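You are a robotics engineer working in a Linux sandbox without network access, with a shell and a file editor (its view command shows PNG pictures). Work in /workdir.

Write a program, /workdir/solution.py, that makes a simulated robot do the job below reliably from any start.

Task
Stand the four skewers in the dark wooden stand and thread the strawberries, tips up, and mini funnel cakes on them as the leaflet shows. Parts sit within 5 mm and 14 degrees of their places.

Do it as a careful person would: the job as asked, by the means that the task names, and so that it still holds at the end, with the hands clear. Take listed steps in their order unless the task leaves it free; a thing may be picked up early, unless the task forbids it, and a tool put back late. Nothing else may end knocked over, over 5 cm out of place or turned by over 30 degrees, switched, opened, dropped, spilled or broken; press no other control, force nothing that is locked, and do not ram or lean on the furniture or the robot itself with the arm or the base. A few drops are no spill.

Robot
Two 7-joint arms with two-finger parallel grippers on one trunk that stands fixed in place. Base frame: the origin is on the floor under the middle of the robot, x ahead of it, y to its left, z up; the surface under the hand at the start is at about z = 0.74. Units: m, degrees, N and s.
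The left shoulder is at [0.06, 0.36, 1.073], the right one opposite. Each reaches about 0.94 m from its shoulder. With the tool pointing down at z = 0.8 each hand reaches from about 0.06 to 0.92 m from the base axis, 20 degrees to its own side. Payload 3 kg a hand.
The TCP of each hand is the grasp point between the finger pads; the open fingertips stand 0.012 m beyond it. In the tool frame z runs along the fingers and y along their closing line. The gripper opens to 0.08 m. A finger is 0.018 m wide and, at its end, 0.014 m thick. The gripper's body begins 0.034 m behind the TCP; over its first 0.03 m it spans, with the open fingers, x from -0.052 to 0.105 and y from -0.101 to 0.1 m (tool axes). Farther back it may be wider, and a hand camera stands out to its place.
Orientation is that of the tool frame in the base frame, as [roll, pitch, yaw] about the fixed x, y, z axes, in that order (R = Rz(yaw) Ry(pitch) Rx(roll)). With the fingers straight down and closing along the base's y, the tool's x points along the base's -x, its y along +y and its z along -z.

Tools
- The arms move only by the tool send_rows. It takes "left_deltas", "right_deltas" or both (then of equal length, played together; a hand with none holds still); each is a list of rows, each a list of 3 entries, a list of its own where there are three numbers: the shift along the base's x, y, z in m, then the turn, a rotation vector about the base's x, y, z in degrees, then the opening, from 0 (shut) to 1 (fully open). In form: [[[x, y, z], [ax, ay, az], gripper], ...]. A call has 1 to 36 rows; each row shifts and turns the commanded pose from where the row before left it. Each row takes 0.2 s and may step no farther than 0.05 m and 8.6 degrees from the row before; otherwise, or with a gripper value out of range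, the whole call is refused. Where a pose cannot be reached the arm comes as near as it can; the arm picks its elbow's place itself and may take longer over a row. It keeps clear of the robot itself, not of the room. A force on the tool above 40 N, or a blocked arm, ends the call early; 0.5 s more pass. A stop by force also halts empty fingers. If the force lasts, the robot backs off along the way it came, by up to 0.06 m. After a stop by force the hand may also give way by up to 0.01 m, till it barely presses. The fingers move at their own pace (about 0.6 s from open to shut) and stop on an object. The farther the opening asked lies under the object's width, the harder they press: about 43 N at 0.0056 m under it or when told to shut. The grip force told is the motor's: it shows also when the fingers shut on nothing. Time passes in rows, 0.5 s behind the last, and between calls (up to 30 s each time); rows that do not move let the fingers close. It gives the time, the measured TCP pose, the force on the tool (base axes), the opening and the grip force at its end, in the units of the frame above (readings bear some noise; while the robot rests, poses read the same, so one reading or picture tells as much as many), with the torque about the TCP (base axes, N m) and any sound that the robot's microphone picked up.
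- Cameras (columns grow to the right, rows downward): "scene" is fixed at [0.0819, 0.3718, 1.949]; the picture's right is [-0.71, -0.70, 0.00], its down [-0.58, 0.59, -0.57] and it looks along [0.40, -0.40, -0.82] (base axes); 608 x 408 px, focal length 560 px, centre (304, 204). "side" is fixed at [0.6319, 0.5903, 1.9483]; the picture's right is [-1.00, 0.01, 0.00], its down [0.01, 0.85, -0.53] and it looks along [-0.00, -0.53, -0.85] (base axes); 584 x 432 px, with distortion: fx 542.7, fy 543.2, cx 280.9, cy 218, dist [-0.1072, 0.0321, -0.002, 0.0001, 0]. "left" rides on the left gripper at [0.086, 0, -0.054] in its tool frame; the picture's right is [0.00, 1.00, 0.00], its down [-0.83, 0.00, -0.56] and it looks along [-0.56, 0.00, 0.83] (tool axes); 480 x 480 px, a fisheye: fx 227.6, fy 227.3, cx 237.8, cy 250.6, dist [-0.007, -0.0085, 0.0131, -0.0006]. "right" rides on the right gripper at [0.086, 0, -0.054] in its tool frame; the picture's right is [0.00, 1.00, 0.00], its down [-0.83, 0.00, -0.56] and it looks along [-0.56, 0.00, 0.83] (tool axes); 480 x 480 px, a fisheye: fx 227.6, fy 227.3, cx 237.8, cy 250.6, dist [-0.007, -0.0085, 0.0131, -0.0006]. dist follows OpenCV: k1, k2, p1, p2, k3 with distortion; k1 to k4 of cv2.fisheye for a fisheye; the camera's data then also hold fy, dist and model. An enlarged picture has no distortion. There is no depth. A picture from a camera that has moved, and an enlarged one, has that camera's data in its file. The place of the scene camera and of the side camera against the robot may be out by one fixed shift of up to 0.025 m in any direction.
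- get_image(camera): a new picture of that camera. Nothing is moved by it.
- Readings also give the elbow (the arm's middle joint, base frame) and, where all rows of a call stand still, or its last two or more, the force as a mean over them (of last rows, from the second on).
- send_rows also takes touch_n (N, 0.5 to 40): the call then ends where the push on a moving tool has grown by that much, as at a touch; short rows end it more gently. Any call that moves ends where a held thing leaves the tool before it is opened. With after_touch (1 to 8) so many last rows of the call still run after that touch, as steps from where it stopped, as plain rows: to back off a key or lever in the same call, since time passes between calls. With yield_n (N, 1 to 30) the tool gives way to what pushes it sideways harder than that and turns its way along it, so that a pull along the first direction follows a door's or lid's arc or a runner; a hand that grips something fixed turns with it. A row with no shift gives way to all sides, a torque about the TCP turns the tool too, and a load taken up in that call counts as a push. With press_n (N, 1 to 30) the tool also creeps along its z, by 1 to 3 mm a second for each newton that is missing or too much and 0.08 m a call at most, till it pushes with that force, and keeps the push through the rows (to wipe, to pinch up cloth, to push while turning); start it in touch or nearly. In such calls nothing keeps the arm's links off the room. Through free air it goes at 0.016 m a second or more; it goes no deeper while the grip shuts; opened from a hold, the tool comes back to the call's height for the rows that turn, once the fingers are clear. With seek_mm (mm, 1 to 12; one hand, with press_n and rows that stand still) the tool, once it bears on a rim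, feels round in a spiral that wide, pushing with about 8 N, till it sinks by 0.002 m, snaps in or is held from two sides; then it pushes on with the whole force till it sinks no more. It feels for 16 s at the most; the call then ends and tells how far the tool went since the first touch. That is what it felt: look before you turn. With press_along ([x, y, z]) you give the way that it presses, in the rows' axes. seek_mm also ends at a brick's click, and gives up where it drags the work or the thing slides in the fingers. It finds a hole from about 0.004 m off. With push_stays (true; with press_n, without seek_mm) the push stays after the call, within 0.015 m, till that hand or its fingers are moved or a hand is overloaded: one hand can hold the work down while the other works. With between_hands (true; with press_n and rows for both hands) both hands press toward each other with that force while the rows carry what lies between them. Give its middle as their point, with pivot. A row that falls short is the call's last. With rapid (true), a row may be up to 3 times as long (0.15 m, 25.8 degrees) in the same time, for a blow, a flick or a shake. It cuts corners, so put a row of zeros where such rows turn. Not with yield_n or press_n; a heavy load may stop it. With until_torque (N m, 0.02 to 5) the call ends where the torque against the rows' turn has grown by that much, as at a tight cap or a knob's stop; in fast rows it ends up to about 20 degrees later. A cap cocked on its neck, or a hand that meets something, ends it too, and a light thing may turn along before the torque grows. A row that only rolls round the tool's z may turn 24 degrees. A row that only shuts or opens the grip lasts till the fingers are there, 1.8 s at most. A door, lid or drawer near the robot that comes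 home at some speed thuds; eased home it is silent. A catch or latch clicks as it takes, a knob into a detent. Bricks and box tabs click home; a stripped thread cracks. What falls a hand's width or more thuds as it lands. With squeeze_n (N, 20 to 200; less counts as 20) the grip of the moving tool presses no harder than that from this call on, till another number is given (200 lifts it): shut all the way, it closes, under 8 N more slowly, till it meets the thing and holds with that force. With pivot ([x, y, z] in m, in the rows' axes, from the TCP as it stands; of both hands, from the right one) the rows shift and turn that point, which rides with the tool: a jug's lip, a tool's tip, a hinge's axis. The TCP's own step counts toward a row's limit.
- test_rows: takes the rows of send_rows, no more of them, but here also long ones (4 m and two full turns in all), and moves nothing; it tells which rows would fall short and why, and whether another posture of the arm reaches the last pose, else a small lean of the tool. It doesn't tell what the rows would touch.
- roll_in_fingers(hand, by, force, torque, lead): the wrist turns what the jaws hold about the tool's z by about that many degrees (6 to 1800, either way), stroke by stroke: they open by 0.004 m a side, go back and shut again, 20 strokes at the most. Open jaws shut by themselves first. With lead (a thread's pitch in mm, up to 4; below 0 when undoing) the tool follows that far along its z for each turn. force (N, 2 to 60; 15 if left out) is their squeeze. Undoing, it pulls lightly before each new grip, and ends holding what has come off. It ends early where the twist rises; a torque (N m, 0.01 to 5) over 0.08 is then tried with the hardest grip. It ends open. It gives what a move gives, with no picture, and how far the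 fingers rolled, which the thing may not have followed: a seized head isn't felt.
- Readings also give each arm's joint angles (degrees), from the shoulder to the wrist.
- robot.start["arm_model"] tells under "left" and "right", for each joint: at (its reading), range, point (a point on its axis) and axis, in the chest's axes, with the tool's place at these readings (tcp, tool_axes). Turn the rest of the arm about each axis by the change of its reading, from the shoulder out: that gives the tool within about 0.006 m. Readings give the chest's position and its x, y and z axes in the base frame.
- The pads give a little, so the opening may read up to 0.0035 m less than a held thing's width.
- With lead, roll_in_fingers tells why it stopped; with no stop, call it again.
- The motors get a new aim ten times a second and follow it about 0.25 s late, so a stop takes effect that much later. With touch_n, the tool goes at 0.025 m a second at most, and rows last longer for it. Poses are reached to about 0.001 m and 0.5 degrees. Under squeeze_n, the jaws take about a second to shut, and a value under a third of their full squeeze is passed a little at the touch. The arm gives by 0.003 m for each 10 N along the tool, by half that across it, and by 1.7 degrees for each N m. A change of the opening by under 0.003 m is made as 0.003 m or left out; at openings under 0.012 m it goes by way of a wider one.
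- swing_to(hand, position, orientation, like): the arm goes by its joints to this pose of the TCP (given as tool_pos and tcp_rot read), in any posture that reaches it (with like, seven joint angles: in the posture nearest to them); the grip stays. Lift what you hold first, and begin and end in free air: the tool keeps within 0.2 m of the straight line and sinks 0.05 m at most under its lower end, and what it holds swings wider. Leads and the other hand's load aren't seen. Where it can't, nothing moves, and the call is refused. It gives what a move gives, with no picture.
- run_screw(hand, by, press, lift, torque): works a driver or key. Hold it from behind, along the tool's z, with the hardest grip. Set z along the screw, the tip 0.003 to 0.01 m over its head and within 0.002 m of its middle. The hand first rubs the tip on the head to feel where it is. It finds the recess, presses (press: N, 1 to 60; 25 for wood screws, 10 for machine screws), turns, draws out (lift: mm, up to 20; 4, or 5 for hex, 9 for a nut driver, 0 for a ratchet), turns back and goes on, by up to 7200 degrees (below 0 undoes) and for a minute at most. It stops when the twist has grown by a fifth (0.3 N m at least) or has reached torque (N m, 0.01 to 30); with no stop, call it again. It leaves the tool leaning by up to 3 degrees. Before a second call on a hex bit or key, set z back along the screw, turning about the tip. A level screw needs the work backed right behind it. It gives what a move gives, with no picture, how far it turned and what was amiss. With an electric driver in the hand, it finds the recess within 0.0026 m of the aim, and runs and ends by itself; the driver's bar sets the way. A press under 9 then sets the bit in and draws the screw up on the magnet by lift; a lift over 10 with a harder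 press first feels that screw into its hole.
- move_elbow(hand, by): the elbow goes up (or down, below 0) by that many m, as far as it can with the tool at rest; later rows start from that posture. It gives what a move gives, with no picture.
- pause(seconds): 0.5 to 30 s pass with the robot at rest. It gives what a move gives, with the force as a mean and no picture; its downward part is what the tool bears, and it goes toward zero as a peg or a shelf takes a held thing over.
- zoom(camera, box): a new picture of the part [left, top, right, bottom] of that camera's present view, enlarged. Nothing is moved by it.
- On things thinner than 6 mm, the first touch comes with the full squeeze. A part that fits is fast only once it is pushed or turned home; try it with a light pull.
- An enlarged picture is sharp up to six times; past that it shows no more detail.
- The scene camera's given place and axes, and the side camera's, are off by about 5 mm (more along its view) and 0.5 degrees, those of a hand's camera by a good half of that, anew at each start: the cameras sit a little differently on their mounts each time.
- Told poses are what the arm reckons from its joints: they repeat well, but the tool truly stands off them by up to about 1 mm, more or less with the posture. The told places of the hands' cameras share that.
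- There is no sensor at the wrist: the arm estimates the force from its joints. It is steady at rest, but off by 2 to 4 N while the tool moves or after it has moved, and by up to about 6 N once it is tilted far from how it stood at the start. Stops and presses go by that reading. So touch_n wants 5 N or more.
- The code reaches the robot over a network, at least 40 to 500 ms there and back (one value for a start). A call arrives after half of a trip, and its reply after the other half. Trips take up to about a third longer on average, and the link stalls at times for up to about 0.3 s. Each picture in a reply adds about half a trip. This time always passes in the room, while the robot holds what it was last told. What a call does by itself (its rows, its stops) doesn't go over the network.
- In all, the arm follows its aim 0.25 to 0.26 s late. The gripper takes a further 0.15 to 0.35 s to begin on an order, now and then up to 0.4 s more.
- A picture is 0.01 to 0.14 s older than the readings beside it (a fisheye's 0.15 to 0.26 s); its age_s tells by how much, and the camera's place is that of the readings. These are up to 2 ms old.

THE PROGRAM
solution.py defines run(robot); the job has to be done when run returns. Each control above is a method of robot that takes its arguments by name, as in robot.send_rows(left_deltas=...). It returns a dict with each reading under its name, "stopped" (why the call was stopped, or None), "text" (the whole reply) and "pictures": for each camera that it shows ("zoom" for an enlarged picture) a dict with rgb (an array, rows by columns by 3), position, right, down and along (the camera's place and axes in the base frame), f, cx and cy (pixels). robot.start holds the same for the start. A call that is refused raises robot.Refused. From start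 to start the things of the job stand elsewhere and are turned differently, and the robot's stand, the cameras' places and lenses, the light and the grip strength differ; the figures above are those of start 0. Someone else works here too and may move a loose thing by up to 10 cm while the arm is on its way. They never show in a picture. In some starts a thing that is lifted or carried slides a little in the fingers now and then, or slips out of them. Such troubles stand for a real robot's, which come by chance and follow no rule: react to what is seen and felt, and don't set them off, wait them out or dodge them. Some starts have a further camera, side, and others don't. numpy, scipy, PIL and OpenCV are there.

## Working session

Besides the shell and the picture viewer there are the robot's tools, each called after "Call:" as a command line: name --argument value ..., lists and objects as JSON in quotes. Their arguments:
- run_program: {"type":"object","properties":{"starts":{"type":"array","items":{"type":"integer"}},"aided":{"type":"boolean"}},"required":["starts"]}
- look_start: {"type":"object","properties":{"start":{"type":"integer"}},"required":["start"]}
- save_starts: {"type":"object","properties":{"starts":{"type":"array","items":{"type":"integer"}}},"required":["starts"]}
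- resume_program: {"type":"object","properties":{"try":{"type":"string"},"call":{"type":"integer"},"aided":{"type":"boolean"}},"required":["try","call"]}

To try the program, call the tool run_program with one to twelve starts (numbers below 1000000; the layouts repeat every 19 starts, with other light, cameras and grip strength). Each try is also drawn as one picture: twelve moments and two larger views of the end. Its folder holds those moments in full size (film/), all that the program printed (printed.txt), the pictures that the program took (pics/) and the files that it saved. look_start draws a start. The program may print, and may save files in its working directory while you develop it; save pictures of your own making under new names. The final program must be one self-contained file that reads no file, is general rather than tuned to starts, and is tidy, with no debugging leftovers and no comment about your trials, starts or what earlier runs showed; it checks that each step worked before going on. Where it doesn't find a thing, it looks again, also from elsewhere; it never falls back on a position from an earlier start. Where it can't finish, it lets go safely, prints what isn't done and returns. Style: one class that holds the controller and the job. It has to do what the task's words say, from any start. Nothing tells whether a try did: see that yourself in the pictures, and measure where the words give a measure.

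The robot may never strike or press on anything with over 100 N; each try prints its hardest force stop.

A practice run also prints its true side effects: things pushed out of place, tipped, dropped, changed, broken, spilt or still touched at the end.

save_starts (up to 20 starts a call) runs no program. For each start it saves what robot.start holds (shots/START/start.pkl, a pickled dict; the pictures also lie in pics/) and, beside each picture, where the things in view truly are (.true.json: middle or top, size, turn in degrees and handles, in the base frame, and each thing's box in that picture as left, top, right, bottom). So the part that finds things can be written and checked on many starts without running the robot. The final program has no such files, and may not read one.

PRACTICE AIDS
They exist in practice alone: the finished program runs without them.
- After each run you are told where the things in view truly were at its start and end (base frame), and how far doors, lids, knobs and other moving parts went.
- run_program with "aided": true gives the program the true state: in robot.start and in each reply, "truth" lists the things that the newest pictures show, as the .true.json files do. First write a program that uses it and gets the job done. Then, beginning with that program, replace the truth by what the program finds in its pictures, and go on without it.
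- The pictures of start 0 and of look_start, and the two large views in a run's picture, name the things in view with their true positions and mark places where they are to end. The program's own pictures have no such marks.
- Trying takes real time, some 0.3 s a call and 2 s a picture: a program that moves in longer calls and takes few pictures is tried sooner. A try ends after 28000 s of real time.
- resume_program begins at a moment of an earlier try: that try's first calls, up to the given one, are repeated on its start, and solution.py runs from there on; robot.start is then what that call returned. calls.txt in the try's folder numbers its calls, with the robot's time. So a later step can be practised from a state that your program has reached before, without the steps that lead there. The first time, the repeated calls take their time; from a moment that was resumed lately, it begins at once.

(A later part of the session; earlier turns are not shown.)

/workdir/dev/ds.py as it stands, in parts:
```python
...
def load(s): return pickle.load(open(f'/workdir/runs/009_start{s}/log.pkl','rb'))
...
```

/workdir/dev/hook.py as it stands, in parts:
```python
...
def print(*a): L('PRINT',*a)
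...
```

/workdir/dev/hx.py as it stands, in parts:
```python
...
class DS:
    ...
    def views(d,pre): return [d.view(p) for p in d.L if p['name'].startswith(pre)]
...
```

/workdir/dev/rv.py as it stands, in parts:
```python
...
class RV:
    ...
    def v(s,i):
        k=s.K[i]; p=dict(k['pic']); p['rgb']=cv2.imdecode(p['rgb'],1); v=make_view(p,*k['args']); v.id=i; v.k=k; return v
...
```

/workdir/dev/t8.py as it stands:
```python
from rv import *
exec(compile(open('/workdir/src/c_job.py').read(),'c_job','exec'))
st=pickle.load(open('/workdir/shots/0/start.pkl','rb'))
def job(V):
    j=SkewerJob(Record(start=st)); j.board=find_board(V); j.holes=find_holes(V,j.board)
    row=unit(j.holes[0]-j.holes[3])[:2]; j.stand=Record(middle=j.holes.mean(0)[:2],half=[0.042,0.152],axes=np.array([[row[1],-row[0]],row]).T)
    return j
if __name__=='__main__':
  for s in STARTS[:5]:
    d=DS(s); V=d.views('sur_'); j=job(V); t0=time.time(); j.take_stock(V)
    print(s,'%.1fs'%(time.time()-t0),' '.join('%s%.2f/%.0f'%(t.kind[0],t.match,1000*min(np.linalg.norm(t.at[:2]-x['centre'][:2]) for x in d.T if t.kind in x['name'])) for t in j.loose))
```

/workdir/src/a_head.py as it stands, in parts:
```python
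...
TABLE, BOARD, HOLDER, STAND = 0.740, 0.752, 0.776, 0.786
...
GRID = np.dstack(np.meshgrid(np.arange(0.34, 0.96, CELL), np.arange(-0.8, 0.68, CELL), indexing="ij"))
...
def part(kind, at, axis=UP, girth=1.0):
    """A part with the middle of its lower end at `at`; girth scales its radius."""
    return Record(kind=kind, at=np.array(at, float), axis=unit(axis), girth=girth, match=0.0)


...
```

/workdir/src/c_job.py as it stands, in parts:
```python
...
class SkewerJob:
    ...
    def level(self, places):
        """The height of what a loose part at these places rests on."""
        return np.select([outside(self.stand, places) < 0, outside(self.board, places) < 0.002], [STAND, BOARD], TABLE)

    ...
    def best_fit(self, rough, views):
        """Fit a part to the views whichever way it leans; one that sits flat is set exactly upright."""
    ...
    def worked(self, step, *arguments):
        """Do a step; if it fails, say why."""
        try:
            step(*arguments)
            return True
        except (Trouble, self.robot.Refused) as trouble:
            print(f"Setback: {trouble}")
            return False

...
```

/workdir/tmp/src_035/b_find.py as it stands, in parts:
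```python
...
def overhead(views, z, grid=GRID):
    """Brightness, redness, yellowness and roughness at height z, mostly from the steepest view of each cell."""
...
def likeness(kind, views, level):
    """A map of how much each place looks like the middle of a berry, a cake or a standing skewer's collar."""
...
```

Call:
run_program --starts '[57,58,60,63,64,65,66,67]' --aided true

```text
start 57: the program ran to its end; ended at 1172 s after 793 calls; force stops 0; side effects: none; picture: runs/036_start57/film.png
truly, at the start (base frame, m): bamboo skewer middle [0.6, -0.075, 0.818], turned -90.0 degrees; cored strawberry middle [0.533, 0.02, 0.763], turned -136.0 degrees; mini funnel cake middle [0.516, -0.332, 0.748], turned -106.0 degrees; cored strawberry middle [0.621, 0.041, 0.769], turned 99.0 degrees; bamboo skewer middle [0.6, -0.145, 0.818], turned -90.0 degrees; mini funnel cake middle [0.588, -0.445, 0.76], turned -175.0 degrees; cored strawberry middle [0.64, 0.246, 0.769], turned -172.0 degrees; mini funnel cake middle [0.652, -0.533, 0.76], turned -157.0 degrees; bamboo skewer middle [0.6, -0.215, 0.818], turned -90.0 degrees; mini funnel cake middle [0.666, -0.423, 0.76], turned 102.0 degrees; cored strawberry middle [0.842, 0.081, 0.769], turned 72.0 degrees; mini funnel cake middle [0.843, -0.496, 0.76], turned -36.0 degrees; bamboo skewer middle [0.6, -0.285, 0.818], turned -90.0 degrees; cored strawberry middle [0.683, 0.046, 0.769], turned -7.0 degrees; mini funnel cake middle [0.737, -0.597, 0.76], turned -48.0 degrees; cored strawberry middle [0.767, 0.141, 0.769], turned -138.0 degrees
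truly, at the end (base frame, m): bamboo skewer middle [0.74, -0.066, 0.828], turned -88.0 degrees; cored strawberry middle [0.74, -0.142, 0.831], turned 149.0 degrees; mini funnel cake middle [0.74, -0.217, 0.806], turned -54.0 degrees; cored strawberry middle [0.741, -0.294, 0.815], turned 63.0 degrees; bamboo skewer middle [0.74, -0.142, 0.828], turned -129.0 degrees; mini funnel cake middle [0.741, -0.066, 0.84], turned -138.0 degrees; cored strawberry middle [0.74, -0.293, 0.865], turned -158.0 degrees; mini funnel cake middle [0.739, -0.143, 0.856], turned -125.0 degrees; bamboo skewer middle [0.74, -0.218, 0.828], turned -122.0 degrees; mini funnel cake middle [0.739, -0.143, 0.806], turned 128.0 degrees; cored strawberry middle [0.74, -0.218, 0.831], turned -42.0 degrees; mini funnel cake middle [0.739, -0.294, 0.84], turned -20.0 degrees; bamboo skewer middle [0.74, -0.294, 0.828], turned -115.0 degrees; cored strawberry middle [0.74, -0.065, 0.815], turned -92.0 degrees; mini funnel cake middle [0.74, -0.218, 0.856], turned -13.0 degrees; cored strawberry middle [0.741, -0.067, 0.865], turned -115.0 degrees

start 58: the program ran to its end; ended at 929 s after 760 calls; force stops 0; side effects: none; picture: runs/036_start58/film.png
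truly, at the start (base frame, m): bamboo skewer middle [0.55, -0.025, 0.818], turned -90.0 degrees; cored strawberry middle [0.559, 0.026, 0.769], turned -164.0 degrees; mini funnel cake middle [0.58, -0.306, 0.76], turned -36.0 degrees; cored strawberry middle [0.576, 0.12, 0.769], turned -37.0 degrees; bamboo skewer middle [0.55, -0.095, 0.818], turned -90.0 degrees; mini funnel cake middle [0.602, -0.423, 0.76], turned -23.0 degrees; cored strawberry middle [0.58, 0.314, 0.763], turned 59.0 degrees; mini funnel cake middle [0.574, -0.54, 0.76], turned -142.0 degrees; bamboo skewer middle [0.55, -0.165, 0.818], turned -90.0 degrees; mini funnel cake middle [0.697, -0.351, 0.76], turned 111.0 degrees; cored strawberry middle [0.625, 0.221, 0.769], turned 154.0 degrees; mini funnel cake middle [0.69, -0.429, 0.76], turned 178.0 degrees; bamboo skewer middle [0.55, -0.235, 0.818], turned -90.0 degrees; cored strawberry middle [0.674, 0.109, 0.769], turned -161.0 degrees; mini funnel cake middle [0.774, -0.484, 0.76], turned -1.0 degrees; cored strawberry middle [0.753, 0.216, 0.769], turned -70.0 degrees
truly, at the end (base frame, m): bamboo skewer middle [0.69, -0.016, 0.828], turned -115.0 degrees; cored strawberry middle [0.69, -0.244, 0.815], turned 159.0 degrees; mini funnel cake middle [0.69, -0.094, 0.806], turned -29.0 degrees; cored strawberry middle [0.69, -0.243, 0.865], turned -68.0 degrees; bamboo skewer middle [0.69, -0.092, 0.828], turned -65.0 degrees; mini funnel cake middle [0.689, -0.245, 0.84], turned -2.0 degrees; cored strawberry middle [0.69, -0.017, 0.865], turned -100.0 degrees; mini funnel cake middle [0.69, -0.169, 0.856], turned -111.0 degrees; bamboo skewer middle [0.69, -0.168, 0.828], turned -76.0 degrees; mini funnel cake middle [0.69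, -0.169, 0.806], turned 114.0 degrees; cored strawberry middle [0.69, -0.093, 0.831], turned 85.0 degrees; mini funnel cake middle [0.69, -0.016, 0.84], turned -156.0 degrees; bamboo skewer middle [0.69, -0.244, 0.828], turned -62.0 degrees; cored strawberry middle [0.69, -0.169, 0.831], turned -163.0 degrees; mini funnel cake middle [0.69, -0.092, 0.856], turned 37.0 degrees; cored strawberry middle [0.69, -0.015, 0.815], turned -88.0 degrees

start 60: the program ran to its end; ended at 652 s after 534 calls; force stops 0; side effects: none; picture: runs/036_start60/film.png
truly, at the start (base frame, m): bamboo skewer middle [0.55, 0.075, 0.818], turned -90.0 degrees; cored strawberry middle [0.592, 0.445, 0.756], turned -7.0 degrees; mini funnel cake middle [0.472, -0.238, 0.748], turned 162.0 degrees; cored strawberry middle [0.558, 0.166, 0.769], turned -137.0 degrees; bamboo skewer middle [0.55, 0.005, 0.818], turned -90.0 degrees; mini funnel cake middle [0.573, -0.35, 0.76], turned -94.0 degrees; cored strawberry middle [0.582, 0.29, 0.769], turned 159.0 degrees; mini funnel cake middle [0.592, -0.487, 0.748], turned -79.0 degrees; bamboo skewer middle [0.55, -0.065, 0.818], turned -90.0 degrees; mini funnel cake middle [0.608, -0.246, 0.76], turned 80.0 degrees; cored strawberry middle [0.733, 0.371, 0.769], turned 167.0 degrees; mini funnel cake middle [0.78, -0.38, 0.76], turned 33.0 degrees; bamboo skewer middle [0.55, -0.135, 0.818], turned -90.0 degrees; cored strawberry middle [0.652, 0.308, 0.769], turned 33.0 degrees; mini funnel cake middle [0.78, -0.273, 0.76], turned -48.0 degrees; cored strawberry middle [0.659, 0.38, 0.769], turned 17.0 degrees
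truly, at the end (base frame, m): bamboo skewer middle [0.69, 0.085, 0.828], turned -55.0 degrees; cored strawberry middle [0.592, 0.445, 0.756], turned -7.0 degrees; mini funnel cake middle [0.472, -0.238, 0.748], turned 162.0 degrees; cored strawberry middle [0.558, 0.166, 0.769], turned -137.0 degrees; bamboo skewer middle [0.625, -0.037, 0.778], turned 34.0 degrees; mini funnel cake middle [0.573, -0.35, 0.76], turned -94.0 degrees; cored strawberry middle [0.582, 0.29, 0.769], turned 159.0 degrees; mini funnel cake middle [0.592, -0.487, 0.748], turned -79.0 degrees; bamboo skewer middle [0.69, 0.009, 0.828], turned -85.0 degrees; mini funnel cake middle [0.608, -0.246, 0.76], turned 80.0 degrees; cored strawberry middle [0.733, 0.371, 0.769], turned 167.0 degrees; mini funnel cake middle [0.78, -0.38, 0.76], turned 33.0 degrees; bamboo skewer middle [0.69, -0.068, 0.828], turned -84.0 degrees; cored strawberry middle [0.652, 0.308, 0.769], turned 33.0 degrees; mini funnel cake middle [0.78, -0.273, 0.76], turned -48.0 degrees; cored strawberry middle [0.659, 0.38, 0.769], turned 17.0 degrees

start 63: the program ran to its end; ended at 1123 s after 776 calls; force stops 0; side effects: none; picture: runs/036_start63/film.png
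truly, at the start (base frame, m): bamboo skewer middle [0.55, 0.025, 0.818], turned -90.0 degrees; cored strawberry middle [0.588, 0.297, 0.769], turned -175.0 degrees; mini funnel cake middle [0.579, -0.267, 0.76], turned 159.0 degrees; cored strawberry middle [0.471, 0.107, 0.757], turned -102.0 degrees; bamboo skewer middle [0.55, -0.045, 0.818], turned -90.0 degrees; mini funnel cake middle [0.602, -0.373, 0.76], turned -23.0 degrees; cored strawberry middle [0.531, 0.135, 0.769], turned 114.0 degrees; mini funnel cake middle [0.595, -0.451, 0.76], turned 44.0 degrees; bamboo skewer middle [0.55, -0.115, 0.818], turned -90.0 degrees; mini funnel cake middle [0.779, -0.307, 0.76], turned 59.0 degrees; cored strawberry middle [0.76, 0.171, 0.769], turned -17.0 degrees; mini funnel cake middle [0.69, -0.379, 0.76], turned 178.0 degrees; bamboo skewer middle [0.55, -0.185, 0.818], turned -90.0 degrees; cored strawberry middle [0.675, 0.222, 0.769], turned 57.0 degrees; mini funnel cake middle [0.744, -0.457, 0.76], turned 105.0 degrees; cored strawberry middle [0.681, 0.336, 0.769], turned -172.0 degrees
truly, at the end (base frame, m): bamboo skewer middle [0.69, 0.035, 0.828], turned -61.0 degrees; cored strawberry middle [0.691, 0.034, 0.865], turned 167.0 degrees; mini funnel cake middle [0.69, -0.042, 0.806], turned 174.0 degrees; cored strawberry middle [0.69, -0.118, 0.831], turned 150.0 degrees; bamboo skewer middle [0.69, -0.042, 0.828], turned -96.0 degrees; mini funnel cake middle [0.69, -0.194, 0.84], turned -11.0 degrees; cored strawberry middle [0.69, -0.193, 0.815], turned 114.0 degrees; mini funnel cake middle [0.689, -0.043, 0.856], turned 84.0 degrees; bamboo skewer middle [0.69, -0.117, 0.828], turned -65.0 degrees; mini funnel cake middle [0.69,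 -0.119, 0.806], turned 80.0 degrees; cored strawberry middle [0.69, 0.035, 0.815], turned -44.0 degrees; mini funnel cake middle [0.69, 0.034, 0.84], turned -146.0 degrees; bamboo skewer middle [0.69, -0.193, 0.828], turned -103.0 degrees; cored strawberry middle [0.69, -0.043, 0.831], turned 35.0 degrees; mini funnel cake middle [0.69, -0.117, 0.856], turned 136.0 degrees; cored strawberry middle [0.691, -0.193, 0.865], turned -84.0 degrees

start 64: the program ran to its end; ended at 1727 s after 1116 calls; force stops 0; side effects: none; picture: runs/036_start64/film.png
truly, at the start (base frame, m): bamboo skewer middle [0.6, 0.025, 0.818], turned -90.0 degrees; cored strawberry middle [0.585, 0.101, 0.769], turned 165.0 degrees; mini funnel cake middle [0.522, -0.245, 0.748], turned -61.0 degrees; cored strawberry middle [0.519, 0.13, 0.757], turned -108.0 degrees; bamboo skewer middle [0.6, -0.045, 0.818], turned -90.0 degrees; mini funnel cake middle [0.646, -0.426, 0.76], turned -18.0 degrees; cored strawberry middle [0.649, 0.267, 0.769], turned -62.0 degrees; mini funnel cake middle [0.624, -0.522, 0.756], turned 3.0 degrees; bamboo skewer middle [0.6, -0.115, 0.818], turned -90.0 degrees; mini funnel cake middle [0.736, -0.348, 0.76], turned 81.0 degrees; cored strawberry middle [0.707, 0.395, 0.756], turned 0.0 degrees; mini funnel cake middle [0.843, -0.371, 0.76], turned 127.0 degrees; bamboo skewer middle [0.6, -0.185, 0.818], turned -90.0 degrees; cored strawberry middle [0.748, 0.181, 0.769], turned 9.0 degrees; mini funnel cake middle [0.734, -0.439, 0.76], turned -109.0 degrees; cored strawberry middle [0.822, 0.294, 0.769], turned -44.0 degrees
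truly, at the end (base frame, m): bamboo skewer middle [0.74, 0.034, 0.828], turned -81.0 degrees; cored strawberry middle [0.74, -0.194, 0.815], turned 110.0 degrees; mini funnel cake middle [0.739, -0.117, 0.806], turned 3.0 degrees; cored strawberry middle [0.741, -0.041, 0.831], turned 148.0 degrees; bamboo skewer middle [0.74, -0.042, 0.828], turned -76.0 degrees; mini funnel cake middle [0.741, -0.042, 0.856], turned 14.0 degrees; cored strawberry middle [0.74, -0.117, 0.831], turned -51.0 degrees; mini funnel cake middle [0.74, -0.118, 0.856], turned 107.0 degrees; bamboo skewer middle [0.74, -0.118, 0.828], turned -108.0 degrees; mini funnel cake middle [0.742, -0.042, 0.806], turned 107.0 degrees; cored strawberry middle [0.707, 0.395, 0.756], turned 0.0 degrees; mini funnel cake middle [0.74, 0.033, 0.84], turned 136.0 degrees; bamboo skewer middle [0.74, -0.194, 0.828], turned -88.0 degrees; cored strawberry middle [0.74, 0.035, 0.815], turned 1.0 degrees; mini funnel cake middle [0.74, -0.195, 0.84], turned -89.0 degrees; cored strawberry middle [0.741, 0.034, 0.865], turned -68.0 degrees

start 65: the program ran to its end; ended at 1364 s after 887 calls; force stops 0; side effects: none; picture: runs/036_start65/film.png
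truly, at the start (base frame, m): bamboo skewer middle [0.55, -0.125, 0.818], turned -90.0 degrees; cored strawberry middle [0.604, 0.079, 0.769], turned 176.0 degrees; mini funnel cake middle [0.507, -0.441, 0.76], turned -32.0 degrees; cored strawberry middle [0.457, -0.011, 0.756], turned -100.0 degrees; bamboo skewer middle [0.55, -0.195, 0.818], turned -90.0 degrees; mini funnel cake middle [0.556, -0.516, 0.76], turned -90.0 degrees; cored strawberry middle [0.601, 0.181, 0.769], turned 134.0 degrees; mini funnel cake middle [0.582, -0.675, 0.755], turned 55.0 degrees; bamboo skewer middle [0.55, -0.265, 0.818], turned -90.0 degrees; mini funnel cake middle [0.684, -0.512, 0.76], turned 126.0 degrees; cored strawberry middle [0.629, 0.024, 0.769], turned 170.0 degrees; mini funnel cake middle [0.788, -0.54, 0.76], turned 31.0 degrees; bamboo skewer middle [0.55, -0.335, 0.818], turned -90.0 degrees; cored strawberry middle [0.79, 0.029, 0.769], turned -150.0 degrees; mini funnel cake middle [0.724, -0.622, 0.76], turned 163.0 degrees; cored strawberry middle [0.69, 0.087, 0.769], turned 50.0 degrees
truly, at the end (base frame, m): bamboo skewer middle [0.69, -0.116, 0.828], turned -97.0 degrees; cored strawberry middle [0.69, -0.269, 0.831], turned 137.0 degrees; mini funnel cake middle [0.691, -0.191, 0.806], turned 29.0 degrees; cored strawberry middle [0.689, -0.345, 0.815], turned 148.0 degrees; bamboo skewer middle [0.69, -0.192, 0.828], turned -120.0 degrees; mini funnel cake middle [0.69, -0.117, 0.84], turned -44.0 degrees; cored strawberry middle [0.69, -0.117, 0.865], turned 113.0 degrees; mini funnel cake middle [0.689, -0.269, 0.856], turned 66.0 degrees; bamboo skewer middle [0.69, -0.268, 0.828], turned -79.0 degrees; mini funnel cake middle [0.691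, -0.269, 0.806], turned 148.0 degrees; cored strawberry middle [0.69, -0.117, 0.815], turned 150.0 degrees; mini funnel cake middle [0.689, -0.345, 0.84], turned 2.0 degrees; bamboo skewer middle [0.689, -0.344, 0.828], turned -102.0 degrees; cored strawberry middle [0.69, -0.344, 0.865], turned -77.0 degrees; mini funnel cake middle [0.69, -0.193, 0.856], turned -164.0 degrees; cored strawberry middle [0.69, -0.192, 0.831], turned 48.0 degrees

start 66: the program ran to its end; ended at 2034 s after 1425 calls; force stops 0; side effects: none; picture: runs/036_start66/film.png
truly, at the start (base frame, m): bamboo skewer middle [0.55, -0.075, 0.818], turned -90.0 degrees; cored strawberry middle [0.602, 0.096, 0.769], turned 47.0 degrees; mini funnel cake middle [0.494, -0.364, 0.758], turned 4.0 degrees; cored strawberry middle [0.454, -0.013, 0.757], turned -27.0 degrees; bamboo skewer middle [0.55, -0.145, 0.818], turned -90.0 degrees; mini funnel cake middle [0.496, -0.452, 0.759], turned -13.0 degrees; cored strawberry middle [0.577, 0.01, 0.769], turned 145.0 degrees; mini funnel cake middle [0.555, -0.599, 0.76], turned -150.0 degrees; bamboo skewer middle [0.55, -0.215, 0.818], turned -90.0 degrees; mini funnel cake middle [0.769, -0.402, 0.76], turned 28.0 degrees; cored strawberry middle [0.696, 0.191, 0.769], turned -170.0 degrees; mini funnel cake middle [0.733, -0.621, 0.756], turned -54.0 degrees; bamboo skewer middle [0.55, -0.285, 0.818], turned -90.0 degrees; cored strawberry middle [0.64, 0.177, 0.769], turned -87.0 degrees; mini funnel cake middle [0.783, -0.498, 0.76], turned 44.0 degrees; cored strawberry middle [0.786, 0.235, 0.769], turned 88.0 degrees
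truly, at the end (base frame, m): bamboo skewer middle [0.69, -0.066, 0.828], turned -108.0 degrees; cored strawberry middle [0.691, -0.141, 0.831], turned 23.0 degrees; mini funnel cake middle [0.69, -0.218, 0.806], turned 103.0 degrees; cored strawberry middle [0.454, -0.013, 0.757], turned -27.0 degrees; bamboo skewer middle [0.69, -0.142, 0.828], turned -75.0 degrees; mini funnel cake middle [0.691, -0.067, 0.84], turned 142.0 degrees; cored strawberry middle [0.691, -0.293, 0.815], turned 100.0 degrees; mini funnel cake middle [0.69, -0.293, 0.84], turned -120.0 degrees; bamboo skewer middle [0.69, -0.217, 0.828], turned -75.0 degrees; mini funnel cake middle [0.69, -0.141, 0.806], turned 71.0 degrees; cored strawberry middle [0.69, -0.217, 0.831], turned -152.0 degrees; mini funnel cake middle [0.69, -0.143, 0.856], turned -79.0 degrees; bamboo skewer middle [0.69, -0.294, 0.828], turned -86.0 degrees; cored strawberry middle [0.69, -0.066, 0.815], turned -163.0 degrees; mini funnel cake middle [0.69, -0.217, 0.856], turned 96.0 degrees; cored strawberry middle [0.69, -0.067, 0.865], turned 88.0 degrees

start 67: the program ran to its end; ended at 1396 s after 1110 calls; force stops 0; side effects: none; picture: runs/036_start67/film.png
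truly, at the start (base frame, m): bamboo skewer middle [0.55, -0.025, 0.818], turned -90.0 degrees; cored strawberry middle [0.59, 0.293, 0.769], turned 86.0 degrees; mini funnel cake middle [0.518, -0.311, 0.76], turned 114.0 degrees; cored strawberry middle [0.475, 0.115, 0.757], turned -58.0 degrees; bamboo skewer middle [0.55, -0.095, 0.818], turned -90.0 degrees; mini funnel cake middle [0.602, -0.423, 0.76], turned -23.0 degrees; cored strawberry middle [0.541, 0.083, 0.769], turned 11.0 degrees; mini funnel cake middle [0.571, -0.541, 0.76], turned -169.0 degrees; bamboo skewer middle [0.55, -0.165, 0.818], turned -90.0 degrees; mini funnel cake middle [0.783, -0.557, 0.76], turned 74.0 degrees; cored strawberry middle [0.753, 0.123, 0.769], turned 172.0 degrees; mini funnel cake middle [0.709, -0.352, 0.76], turned 146.0 degrees; bamboo skewer middle [0.55, -0.235, 0.818], turned -90.0 degrees; cored strawberry middle [0.778, 0.283, 0.769], turned -46.0 degrees; mini funnel cake middle [0.764, -0.431, 0.76], turned -1.0 degrees; cored strawberry middle [0.692, 0.111, 0.769], turned 138.0 degrees
truly, at the end (base frame, m): bamboo skewer middle [0.69, -0.016, 0.828], turned -64.0 degrees; cored strawberry middle [0.691, -0.017, 0.865], turned 64.0 degrees; mini funnel cake middle [0.69, -0.09, 0.806], turned 136.0 degrees; cored strawberry middle [0.69, -0.168, 0.831], turned 179.0 degrees; bamboo skewer middle [0.69, -0.091, 0.828], turned -88.0 degrees; mini funnel cake middle [0.689, -0.167, 0.806], turned 4.0 degrees; cored strawberry middle [0.69, -0.244, 0.815], turned -43.0 degrees; mini funnel cake middle [0.69, -0.093, 0.856], turned -119.0 degrees; bamboo skewer middle [0.69, -0.168, 0.828], turned -117.0 degrees; mini funnel cake middle [0.69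, -0.169, 0.856], turned 76.0 degrees; cored strawberry middle [0.691, -0.243, 0.865], turned 148.0 degrees; mini funnel cake middle [0.689, -0.016, 0.84], turned -162.0 degrees; bamboo skewer middle [0.69, -0.243, 0.828], turned -78.0 degrees; cored strawberry middle [0.69, -0.092, 0.831], turned -104.0 degrees; mini funnel cake middle [0.69, -0.244, 0.84], turned 12.0 degrees; cored strawberry middle [0.69, -0.016, 0.815], turned -164.0 degrees
```

```bash
cd /workdir
for f in runs/036*/log.txt; do echo "== $f $(grep -c HARD $f) $(tail -1 $f)"; grep 'PRINT' $f | sed 's/PRINT //; s/Setback: //' | awk '{t=$1; $1=""; if($0!=p) printf "%d%s;", t,$0; p=$0}' | cut -c1-900; echo; done
```

```text
== runs/036_start57/log.txt 0 1172.3 end real 1703.1371445655823

== runs/036_start58/log.txt 0  929.1 end real 1460.1993265151978

== runs/036_start60/log.txt 0  651.9 end real 694.9314951896667
86 the left arm stopped: stopped in row 5 (left hand): the held thing left the tool; the commanded pose is now the measured one;96 no skewer is seen at place 2;214 the skewer is not where it was seen;221 no skewer is seen at place 4;252 no loose skewer was found;257 no skewer is seen at place 4;295 the skewer is not where it was seen;302 no skewer is seen at place 4;341 the skewer is not where it was seen;347 no skewer is seen at place 4;387 the skewer is not where it was seen;394 no skewer is seen at place 4;435 the skewer's outline is not clear;441 no skewer is seen at place 4;477 the skewer's outline is not clear;483 no skewer is seen at place 4;520 the skewer is not where it was seen;527 no skewer is seen at place 4;565 the skewer's outline is not clear;572 no skewer is seen at place 4;609 the skewer's outline is not clear;615 no skewer is seen at place 4;648 Stopped: the skewer did 

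== runs/036_start63/log.txt 0 1122.6 end real 1604.6375560760498

== runs/036_start64/log.txt 0 1726.5 end real 1962.6448776721954
1082 there is no free way to take the berry;1098 no berry is seen at place 4;1153 there is no free way to take the berry;1168 no berry is seen at place 4;1220 there is no free way to take the berry;1233 no berry is seen at place 4;1286 there is no free way to take the berry;1299 no berry is seen at place 4;1347 there is no free way to take the berry;1360 no berry is seen at place 4;1412 there is no free way to take the berry;1427 no berry is seen at place 4;1478 there is no free way to take the berry;1491 no berry is seen at place 4;1544 there is no free way to take the berry;1558 no berry is seen at place 4;1606 there is no free way to take the berry;1620 no berry is seen at place 4;1670 there is no free way to take the berry;1684 no berry is seen at place 4;1722 Stopped: the berry did not get to place 4;1726 Not done at place 4 from the left: berry;

== runs/036_start65/log.txt 0 1364.3 end real 1846.9846034049988
845 the berry has moved;859 no berry is seen at place 3;

== runs/036_start66/log.txt 0 2033.4 end real 2369.061240196228
397 the cake is not seen between the fingers;419 no cake is seen at place 3;666 the cake is not seen between the fingers;696 no cake is seen at place 1;774 the cake is not seen between the fingers;791 no cake is seen at place 1;977 the berry is not where it was seen;985 no berry is seen at place 3;1140 the cake is not seen between the fingers;1156 no cake is seen at place 4;1510 the berry is not where it was seen;1518 no berry is seen at place 4;1565 the berry is not where it was seen;1573 no berry is seen at place 4;1621 the berry is not where it was seen;1629 no berry is seen at place 4;1673 the berry is not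 where it was seen;1682 no berry is seen at place 4;1725 the berry is not where it was seen;1733 no berry is seen at place 4;1778 the berry is not where it was seen;1786 no berry is seen at place 4;1828 the berry is not where it was seen;1837 no berry is seen at place 4;1881 the ber

== runs/036_start67/log.txt 0 1395.9 end real 1997.8881936073303
300 the cake has slid in the fingers;321 no cake is seen at place 2;651 the berry is not seen between the fingers;670 no berry is seen at place 2;753 the berry is not seen between the fingers;771 no berry is seen at place 2;1176 the cake is not seen between the fingers;1189 no cake is seen at place 3;
```

```bash
cd /workdir; awk '$1>1470 && $1<1520' runs/036_start66/log.txt | cut -c1-200 | head; python3 - <<'EOF'
import pickle
K=pickle.load(open('/workdir/runs/036_start66/views.pkl','rb'))
ids=[k['id'] for k in K if k['tag']=='measure']; print(ids[-6:]); 
for k in K:
    if k['id'] in ids[-6:]: print(k['id'],k['pic']['position'],k['pic']['f'])
print([k['id'] for k in K if k['tag']=='survey'][-6:])
EOF
cat dev/rv.py; awk '$1>70 && $1<130' runs/036_start60/log.txt | cut -c1-230
```

```text
1474.1   grip 16 53.2/53.0:0.0 0.0 0.0 0.0 56.2/56.0:0.0 52.2/52.0:0.1 0.1 0.1 0.1 55.3/55.0:0.0 51.3/51.5:1.4 1.8 1.3 1.3
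1474.1   held 341 cake[ 0.1 -0.  14. ] ax[  0.1   0.1 -57.3] g1.008 m0.71 first 0.71 d [ 0.4 -0.  -0. ] gf 1.3 w 0.0515  err[ 0.6  0.6 -0. ] tilt 0
1476.4   held 342 cake[ 0.1 -0.1 14. ] ax[  0.1   0.2 -57.3] g1.008 m0.68 first 0.68 d [ 0. -0. -0.] gf 1.6 w 0.0515  err[ 0.6  0.6 -0.4] tilt 0
1476.4 thread 
1481.0   held 343 cake[ 0.2 -0.1 13.9] ax[  0.    0.3 -57.3] g1.008 m0.61 first 0.61 d [ 0.1  0.  -0.1] gf 2.1 w 0.0515  err[0.4 1.  0.3] tilt 0
1481.0     fit [343] skewer[ 690.4 -217.1  762. ] ax[ 0.   0.  57.3] g1.000 m0.77 moved [0.3 0.  0. ]  err[ 0.4 -0.1  0. ] tilt 0
1485.2   held 344 cake[ 0.3 -0.1 13.8] ax[  0.1   0.4 -57.3] g1.008 m0.65 first 0.65 d [ 0.1 -0.  -0. ] gf 1.7 w 0.0515  err[0.4 0.5 0.8] tilt 0
1488.9 let_go 
1493.3 confirm 
1500.6     fit [345, 346, 347] cake[ 690.8 -216.6  848.5] ax[-0.9  1.  57.3] g1.005 m0.69 moved [0.6 0.7 0.5]  err[0.7 0.5 0.5] tilt 0
[510, 511, 512, 513, 514, 515]
510 [ 0.329  -0.1334  0.9838] 1050.7
511 [ 0.3291 -0.1334  0.9837] 368.9
512 [ 0.3894 -0.013   0.9835] 1182.0
513 [ 0.3894 -0.013   0.9834] 315.4
514 [0.3289 0.0874 0.9842] 1134.2
515 [0.329  0.0873 0.9841] 385.9
[519, 520, 521, 522, 523, 524]
# load views of a run: from rv import *; R=RV('010_start3'); R.v(id); R.show([ids])
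import sys; sys.path.insert(0,'/workdir/dev')
from hx import *
np.set_printoptions(precision=1,suppress=True,linewidth=200)
def P(d): t=part(d['kind'],d['at'],d['axis'],d['girth']); t.match=d['match']; return t
class RV:
    def __init__(s,run): s.run=run; s.K={k['id']:k for k in pickle.load(open(f'/workdir/runs/{run}/views.pkl','rb'))}
    def v(s,i):
        k=s.K[i]; p=dict(k['pic']); p['rgb']=cv2.imdecode(p['rgb'],1); v=make_view(p,*k['args']); v.id=i; v.k=k; return v
    def im(s,i,fits=True):
        v=s.v(i); im=draw(v,[])[::-1,::-1].copy()
        for g,r,a,k,ids in (v.k['fits'] if fits else []):
            for t,c in ((P(g),(255,0,255)),(P(r),(0,255,255))):
                for B in bodies(t,k.get('shape')): cv2.polylines(im,[(cv2.convexHull(project(v,B).astype(np.float32))*16).astype(np.int32)],True,c,1,cv2.LINE_AA,4)
        return im[::-1,::-1]
    def lab(s,i): k=s.K[i]; return f"{s.run[-7:]} {i} {k['tag']} "+' '.join('%.2f'%f[1]['match'] for f in k['fits'][-3:])
if __name__=='__main__':
    ims=[];lab=[];W=300;N=4;fits=True
    for a in sys.argv[1:]:
        if 'start' in a: R=RV(a)
        elif a[0]=='W': W=int(a[1:])
        elif a[0]=='N': N=int(a[1:])
        elif a=='raw': fits=False
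        else:
            r=[int(x) for x in a.split('-')]
            for i in range(r[0],r[-1]+1): ims.append(R.im(i,fits)); lab.append(R.lab(i))
    mont(ims,N,W,labels=lab)
  75.2     fit [38] skewer[550.6   4.7 751.4] ax[-0.1 -0.4 57.3] g0.993 m0.76 moved [-0.2 -1.7 -0. ]  err[ 0.4 -0.7 -0.6] tilt 0
  80.0 grip (array([551.4,   4. , 854.9]), [-0.7, -0.4, 0.9])
  81.6   grip 1 0.0/5.9:20.2
  81.6   held 39 skewer[ -0.6   0.2 103.6] ax[  0.1  -0.1 -57.3] g0.988 m0.79 first 0.79 d [-0.4  0.1  0. ] gf 20.2 w 0.0059  err[ 0.2 -0.8 -0.5] tilt 0
  83.9   held 40 skewer[ -0.6   0.4 104.1] ax[ -0.2  -0.3 -57.3] g0.988 m0.74 first 0.74 d [-0.3  0.   0.5] gf 20.2 w 0.0059  err[ 0.4 -1.2 -1.3] tilt 0
  83.9 stand_skewer 
  83.9    ! send_rows stopped in row 5 (left hand): the held thing left the tool; the commanded pose is now the measured one []
  86.1 MOVEFAIL left [690.   10.2 920.1] (array([-0.2, -0.1,  0. ]), np.float64(-70.0000000000852), np.float64(4.043004051184482)) at [686.2   8.8 919.6] (array([0.1, 0. , 0. ]), np.float64(-70.49999999995286), np.float64(3.785590
  86.1 PRINT Setback: the left arm stopped: stopped in row 5 (left hand): the held thing left the tool; the commanded pose is now the measured one
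  86.1 empty 
  86.1 empty 
  86.1 let_go 
  90.2 confirm 
  96.7     fit [41, 42, 43] skewer[691.4  10.6 760.8] ax[-0.2 -0.7 57.3] g1.000 m0.15 moved [ 0.5  0.3 -1.2]  err[  1.2 -75.2  -1.2] tilt 0
  96.7 PRINT Setback: no skewer is seen at place 2
  96.7 survey 
 118.6   survey b652,310:0.86 b734,372:0.82 b660,382:0.81 b582,292:0.78 b558,168:0.63 b592,446:0.54 c572,-348:0.49 c586,-484:0.44 c770,-376:0.40 c778,-264:0.39 c608,-246:0.38 c472,-236:0.36 s548,-64:0.64 s550,-134:0.63 s740,-366:0
 118.6 confirm 
 125.5     fit [50, 51, 52] skewer[692.1  10.2 760.9] ax[-0.2 -0.4 57.3] g1.000 m0.14 moved [ 1.2  0.3 -1.1]  err[  1.9 -75.2  -1.1] tilt 0
 125.5 PRINT Setback: no skewer is seen at place 2
 125.5 bring ========== ('skewer', 1) real 162
 125.5 measure skewer[548. -64. 752.] ax[ 0.   0.  57.3] g1.000 m0.64
```

```bash
cd /workdir; python3 dev/rv.py W300 N4 raw 036_start66 510 512 513 514 036_start60 41 42 44 45 46 47 48 49
```

```text
(no output)
```

View /workdir/tmp/a.png

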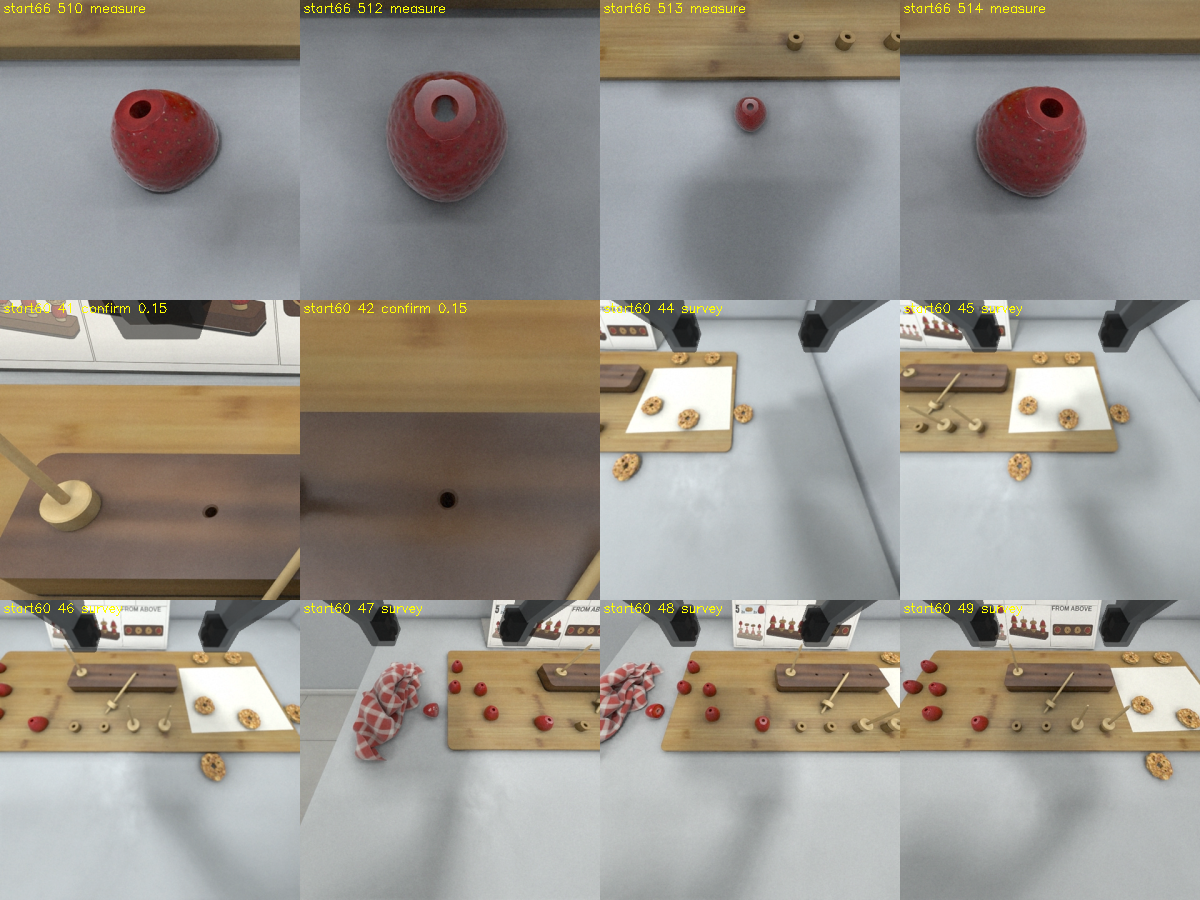

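```bash
cd /workdir
cd dev; cat > t11.py <<'EOF'
from t8 import *
R=RV('036_start66'); S=[R.v(i) for i in range(519,525)]; j=job(S)
for ids in ((510,512,514),(511,513,515),range(519,525)):
    V=[R.v(i) for i in ids]; sc=likeness('berry',V,np.maximum(j.level(GRID),BOARD)); near=np.linalg.norm(GRID-[.454,-.013],axis=2)<0.02
    top=overhead(V,0.764); print(ids,sc[near].max(),np.percentile(top[...,1][np.linalg.norm(GRID-[.454,-.013],axis=2)<0.016],[10,30,50,70,90])*100)
V=[R.v(i) for i in (510,512,514)]; f=j.best_fit(part('berry',[.454,-.013,.74]),V); print(f.at*1000,f.match)
# where dropped things ended
import re
for run in sorted(glob.glob('/workdir/runs/0[123][2356]_*')):
    if run.split('/')[-1][:3] not in ('015','022','023','036'): continue
    K=pickle.load(open(run+'/views.pkl','rb')); T0=next(k['truth'] for k in K if k['truth']); out=[]
    m=re.search(r'holes \[ *([\d.]+) +(-?[\d.]+)',open(run+'/log.txt').read()); hx,hy=float(m[1]),float(m[2])
    seen=[x['centre'] for k in K[:40] for x in k['truth'] or []]
    for k in K:
        if k['tag']!='survey': continue
        for x in k['truth'] or []:
            c=np.array(x['centre'])
            if c[2]<0.8 and min(np.linalg.norm(c-s) for s in seen)>0.015: seen.append(c); out.append('%s%.0f,%.0f,z%.0f,t%d'%(x['name'].split()[-1][:2],c[0]*1000-hx,c[1]*1000-hy,c[2]*1000,x['tilt']))
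    print(run[-11:],' '.join(out))
EOF
python3 t11.py
```

```text
Traceback (most recent call last):
  File "/workdir/dev/t11.py", line 2, in <module>
    R=RV('036_start66'); S=[R.v(i) for i in range(519,525)]; j=job(S)
                                                               ~~~^^^
  File "/workdir/dev/t8.py", line 6, in job
    row=unit(j.holes[0]-j.holes[3])[:2]; j.stand=Record(middle=j.holes.mean(0)[:2],half=[0.042,0.152],axes=np.array([[row[1],-row[0]],row]).T)
             ~~~~~~~^^^
TypeError: 'NoneType' object is not subscriptable
```

```bash
cd /workdir; ls; wc -l src/*.py; cat mk.sh
```

```text
__pycache__
dev
mk.sh
pics
runs
shots
solution.py
src
start0
tmp
  273 src/a_head.py
  119 src/b_find.py
  151 src/b_plan.py
  684 src/c_job.py
 1227 total
#!/bin/bash
cd /workdir; cat src/*.py > solution.py; [ "$1" = final ] || cat dev/hook.py $1 >> solution.py; python3 -m py_compile solution.py
```

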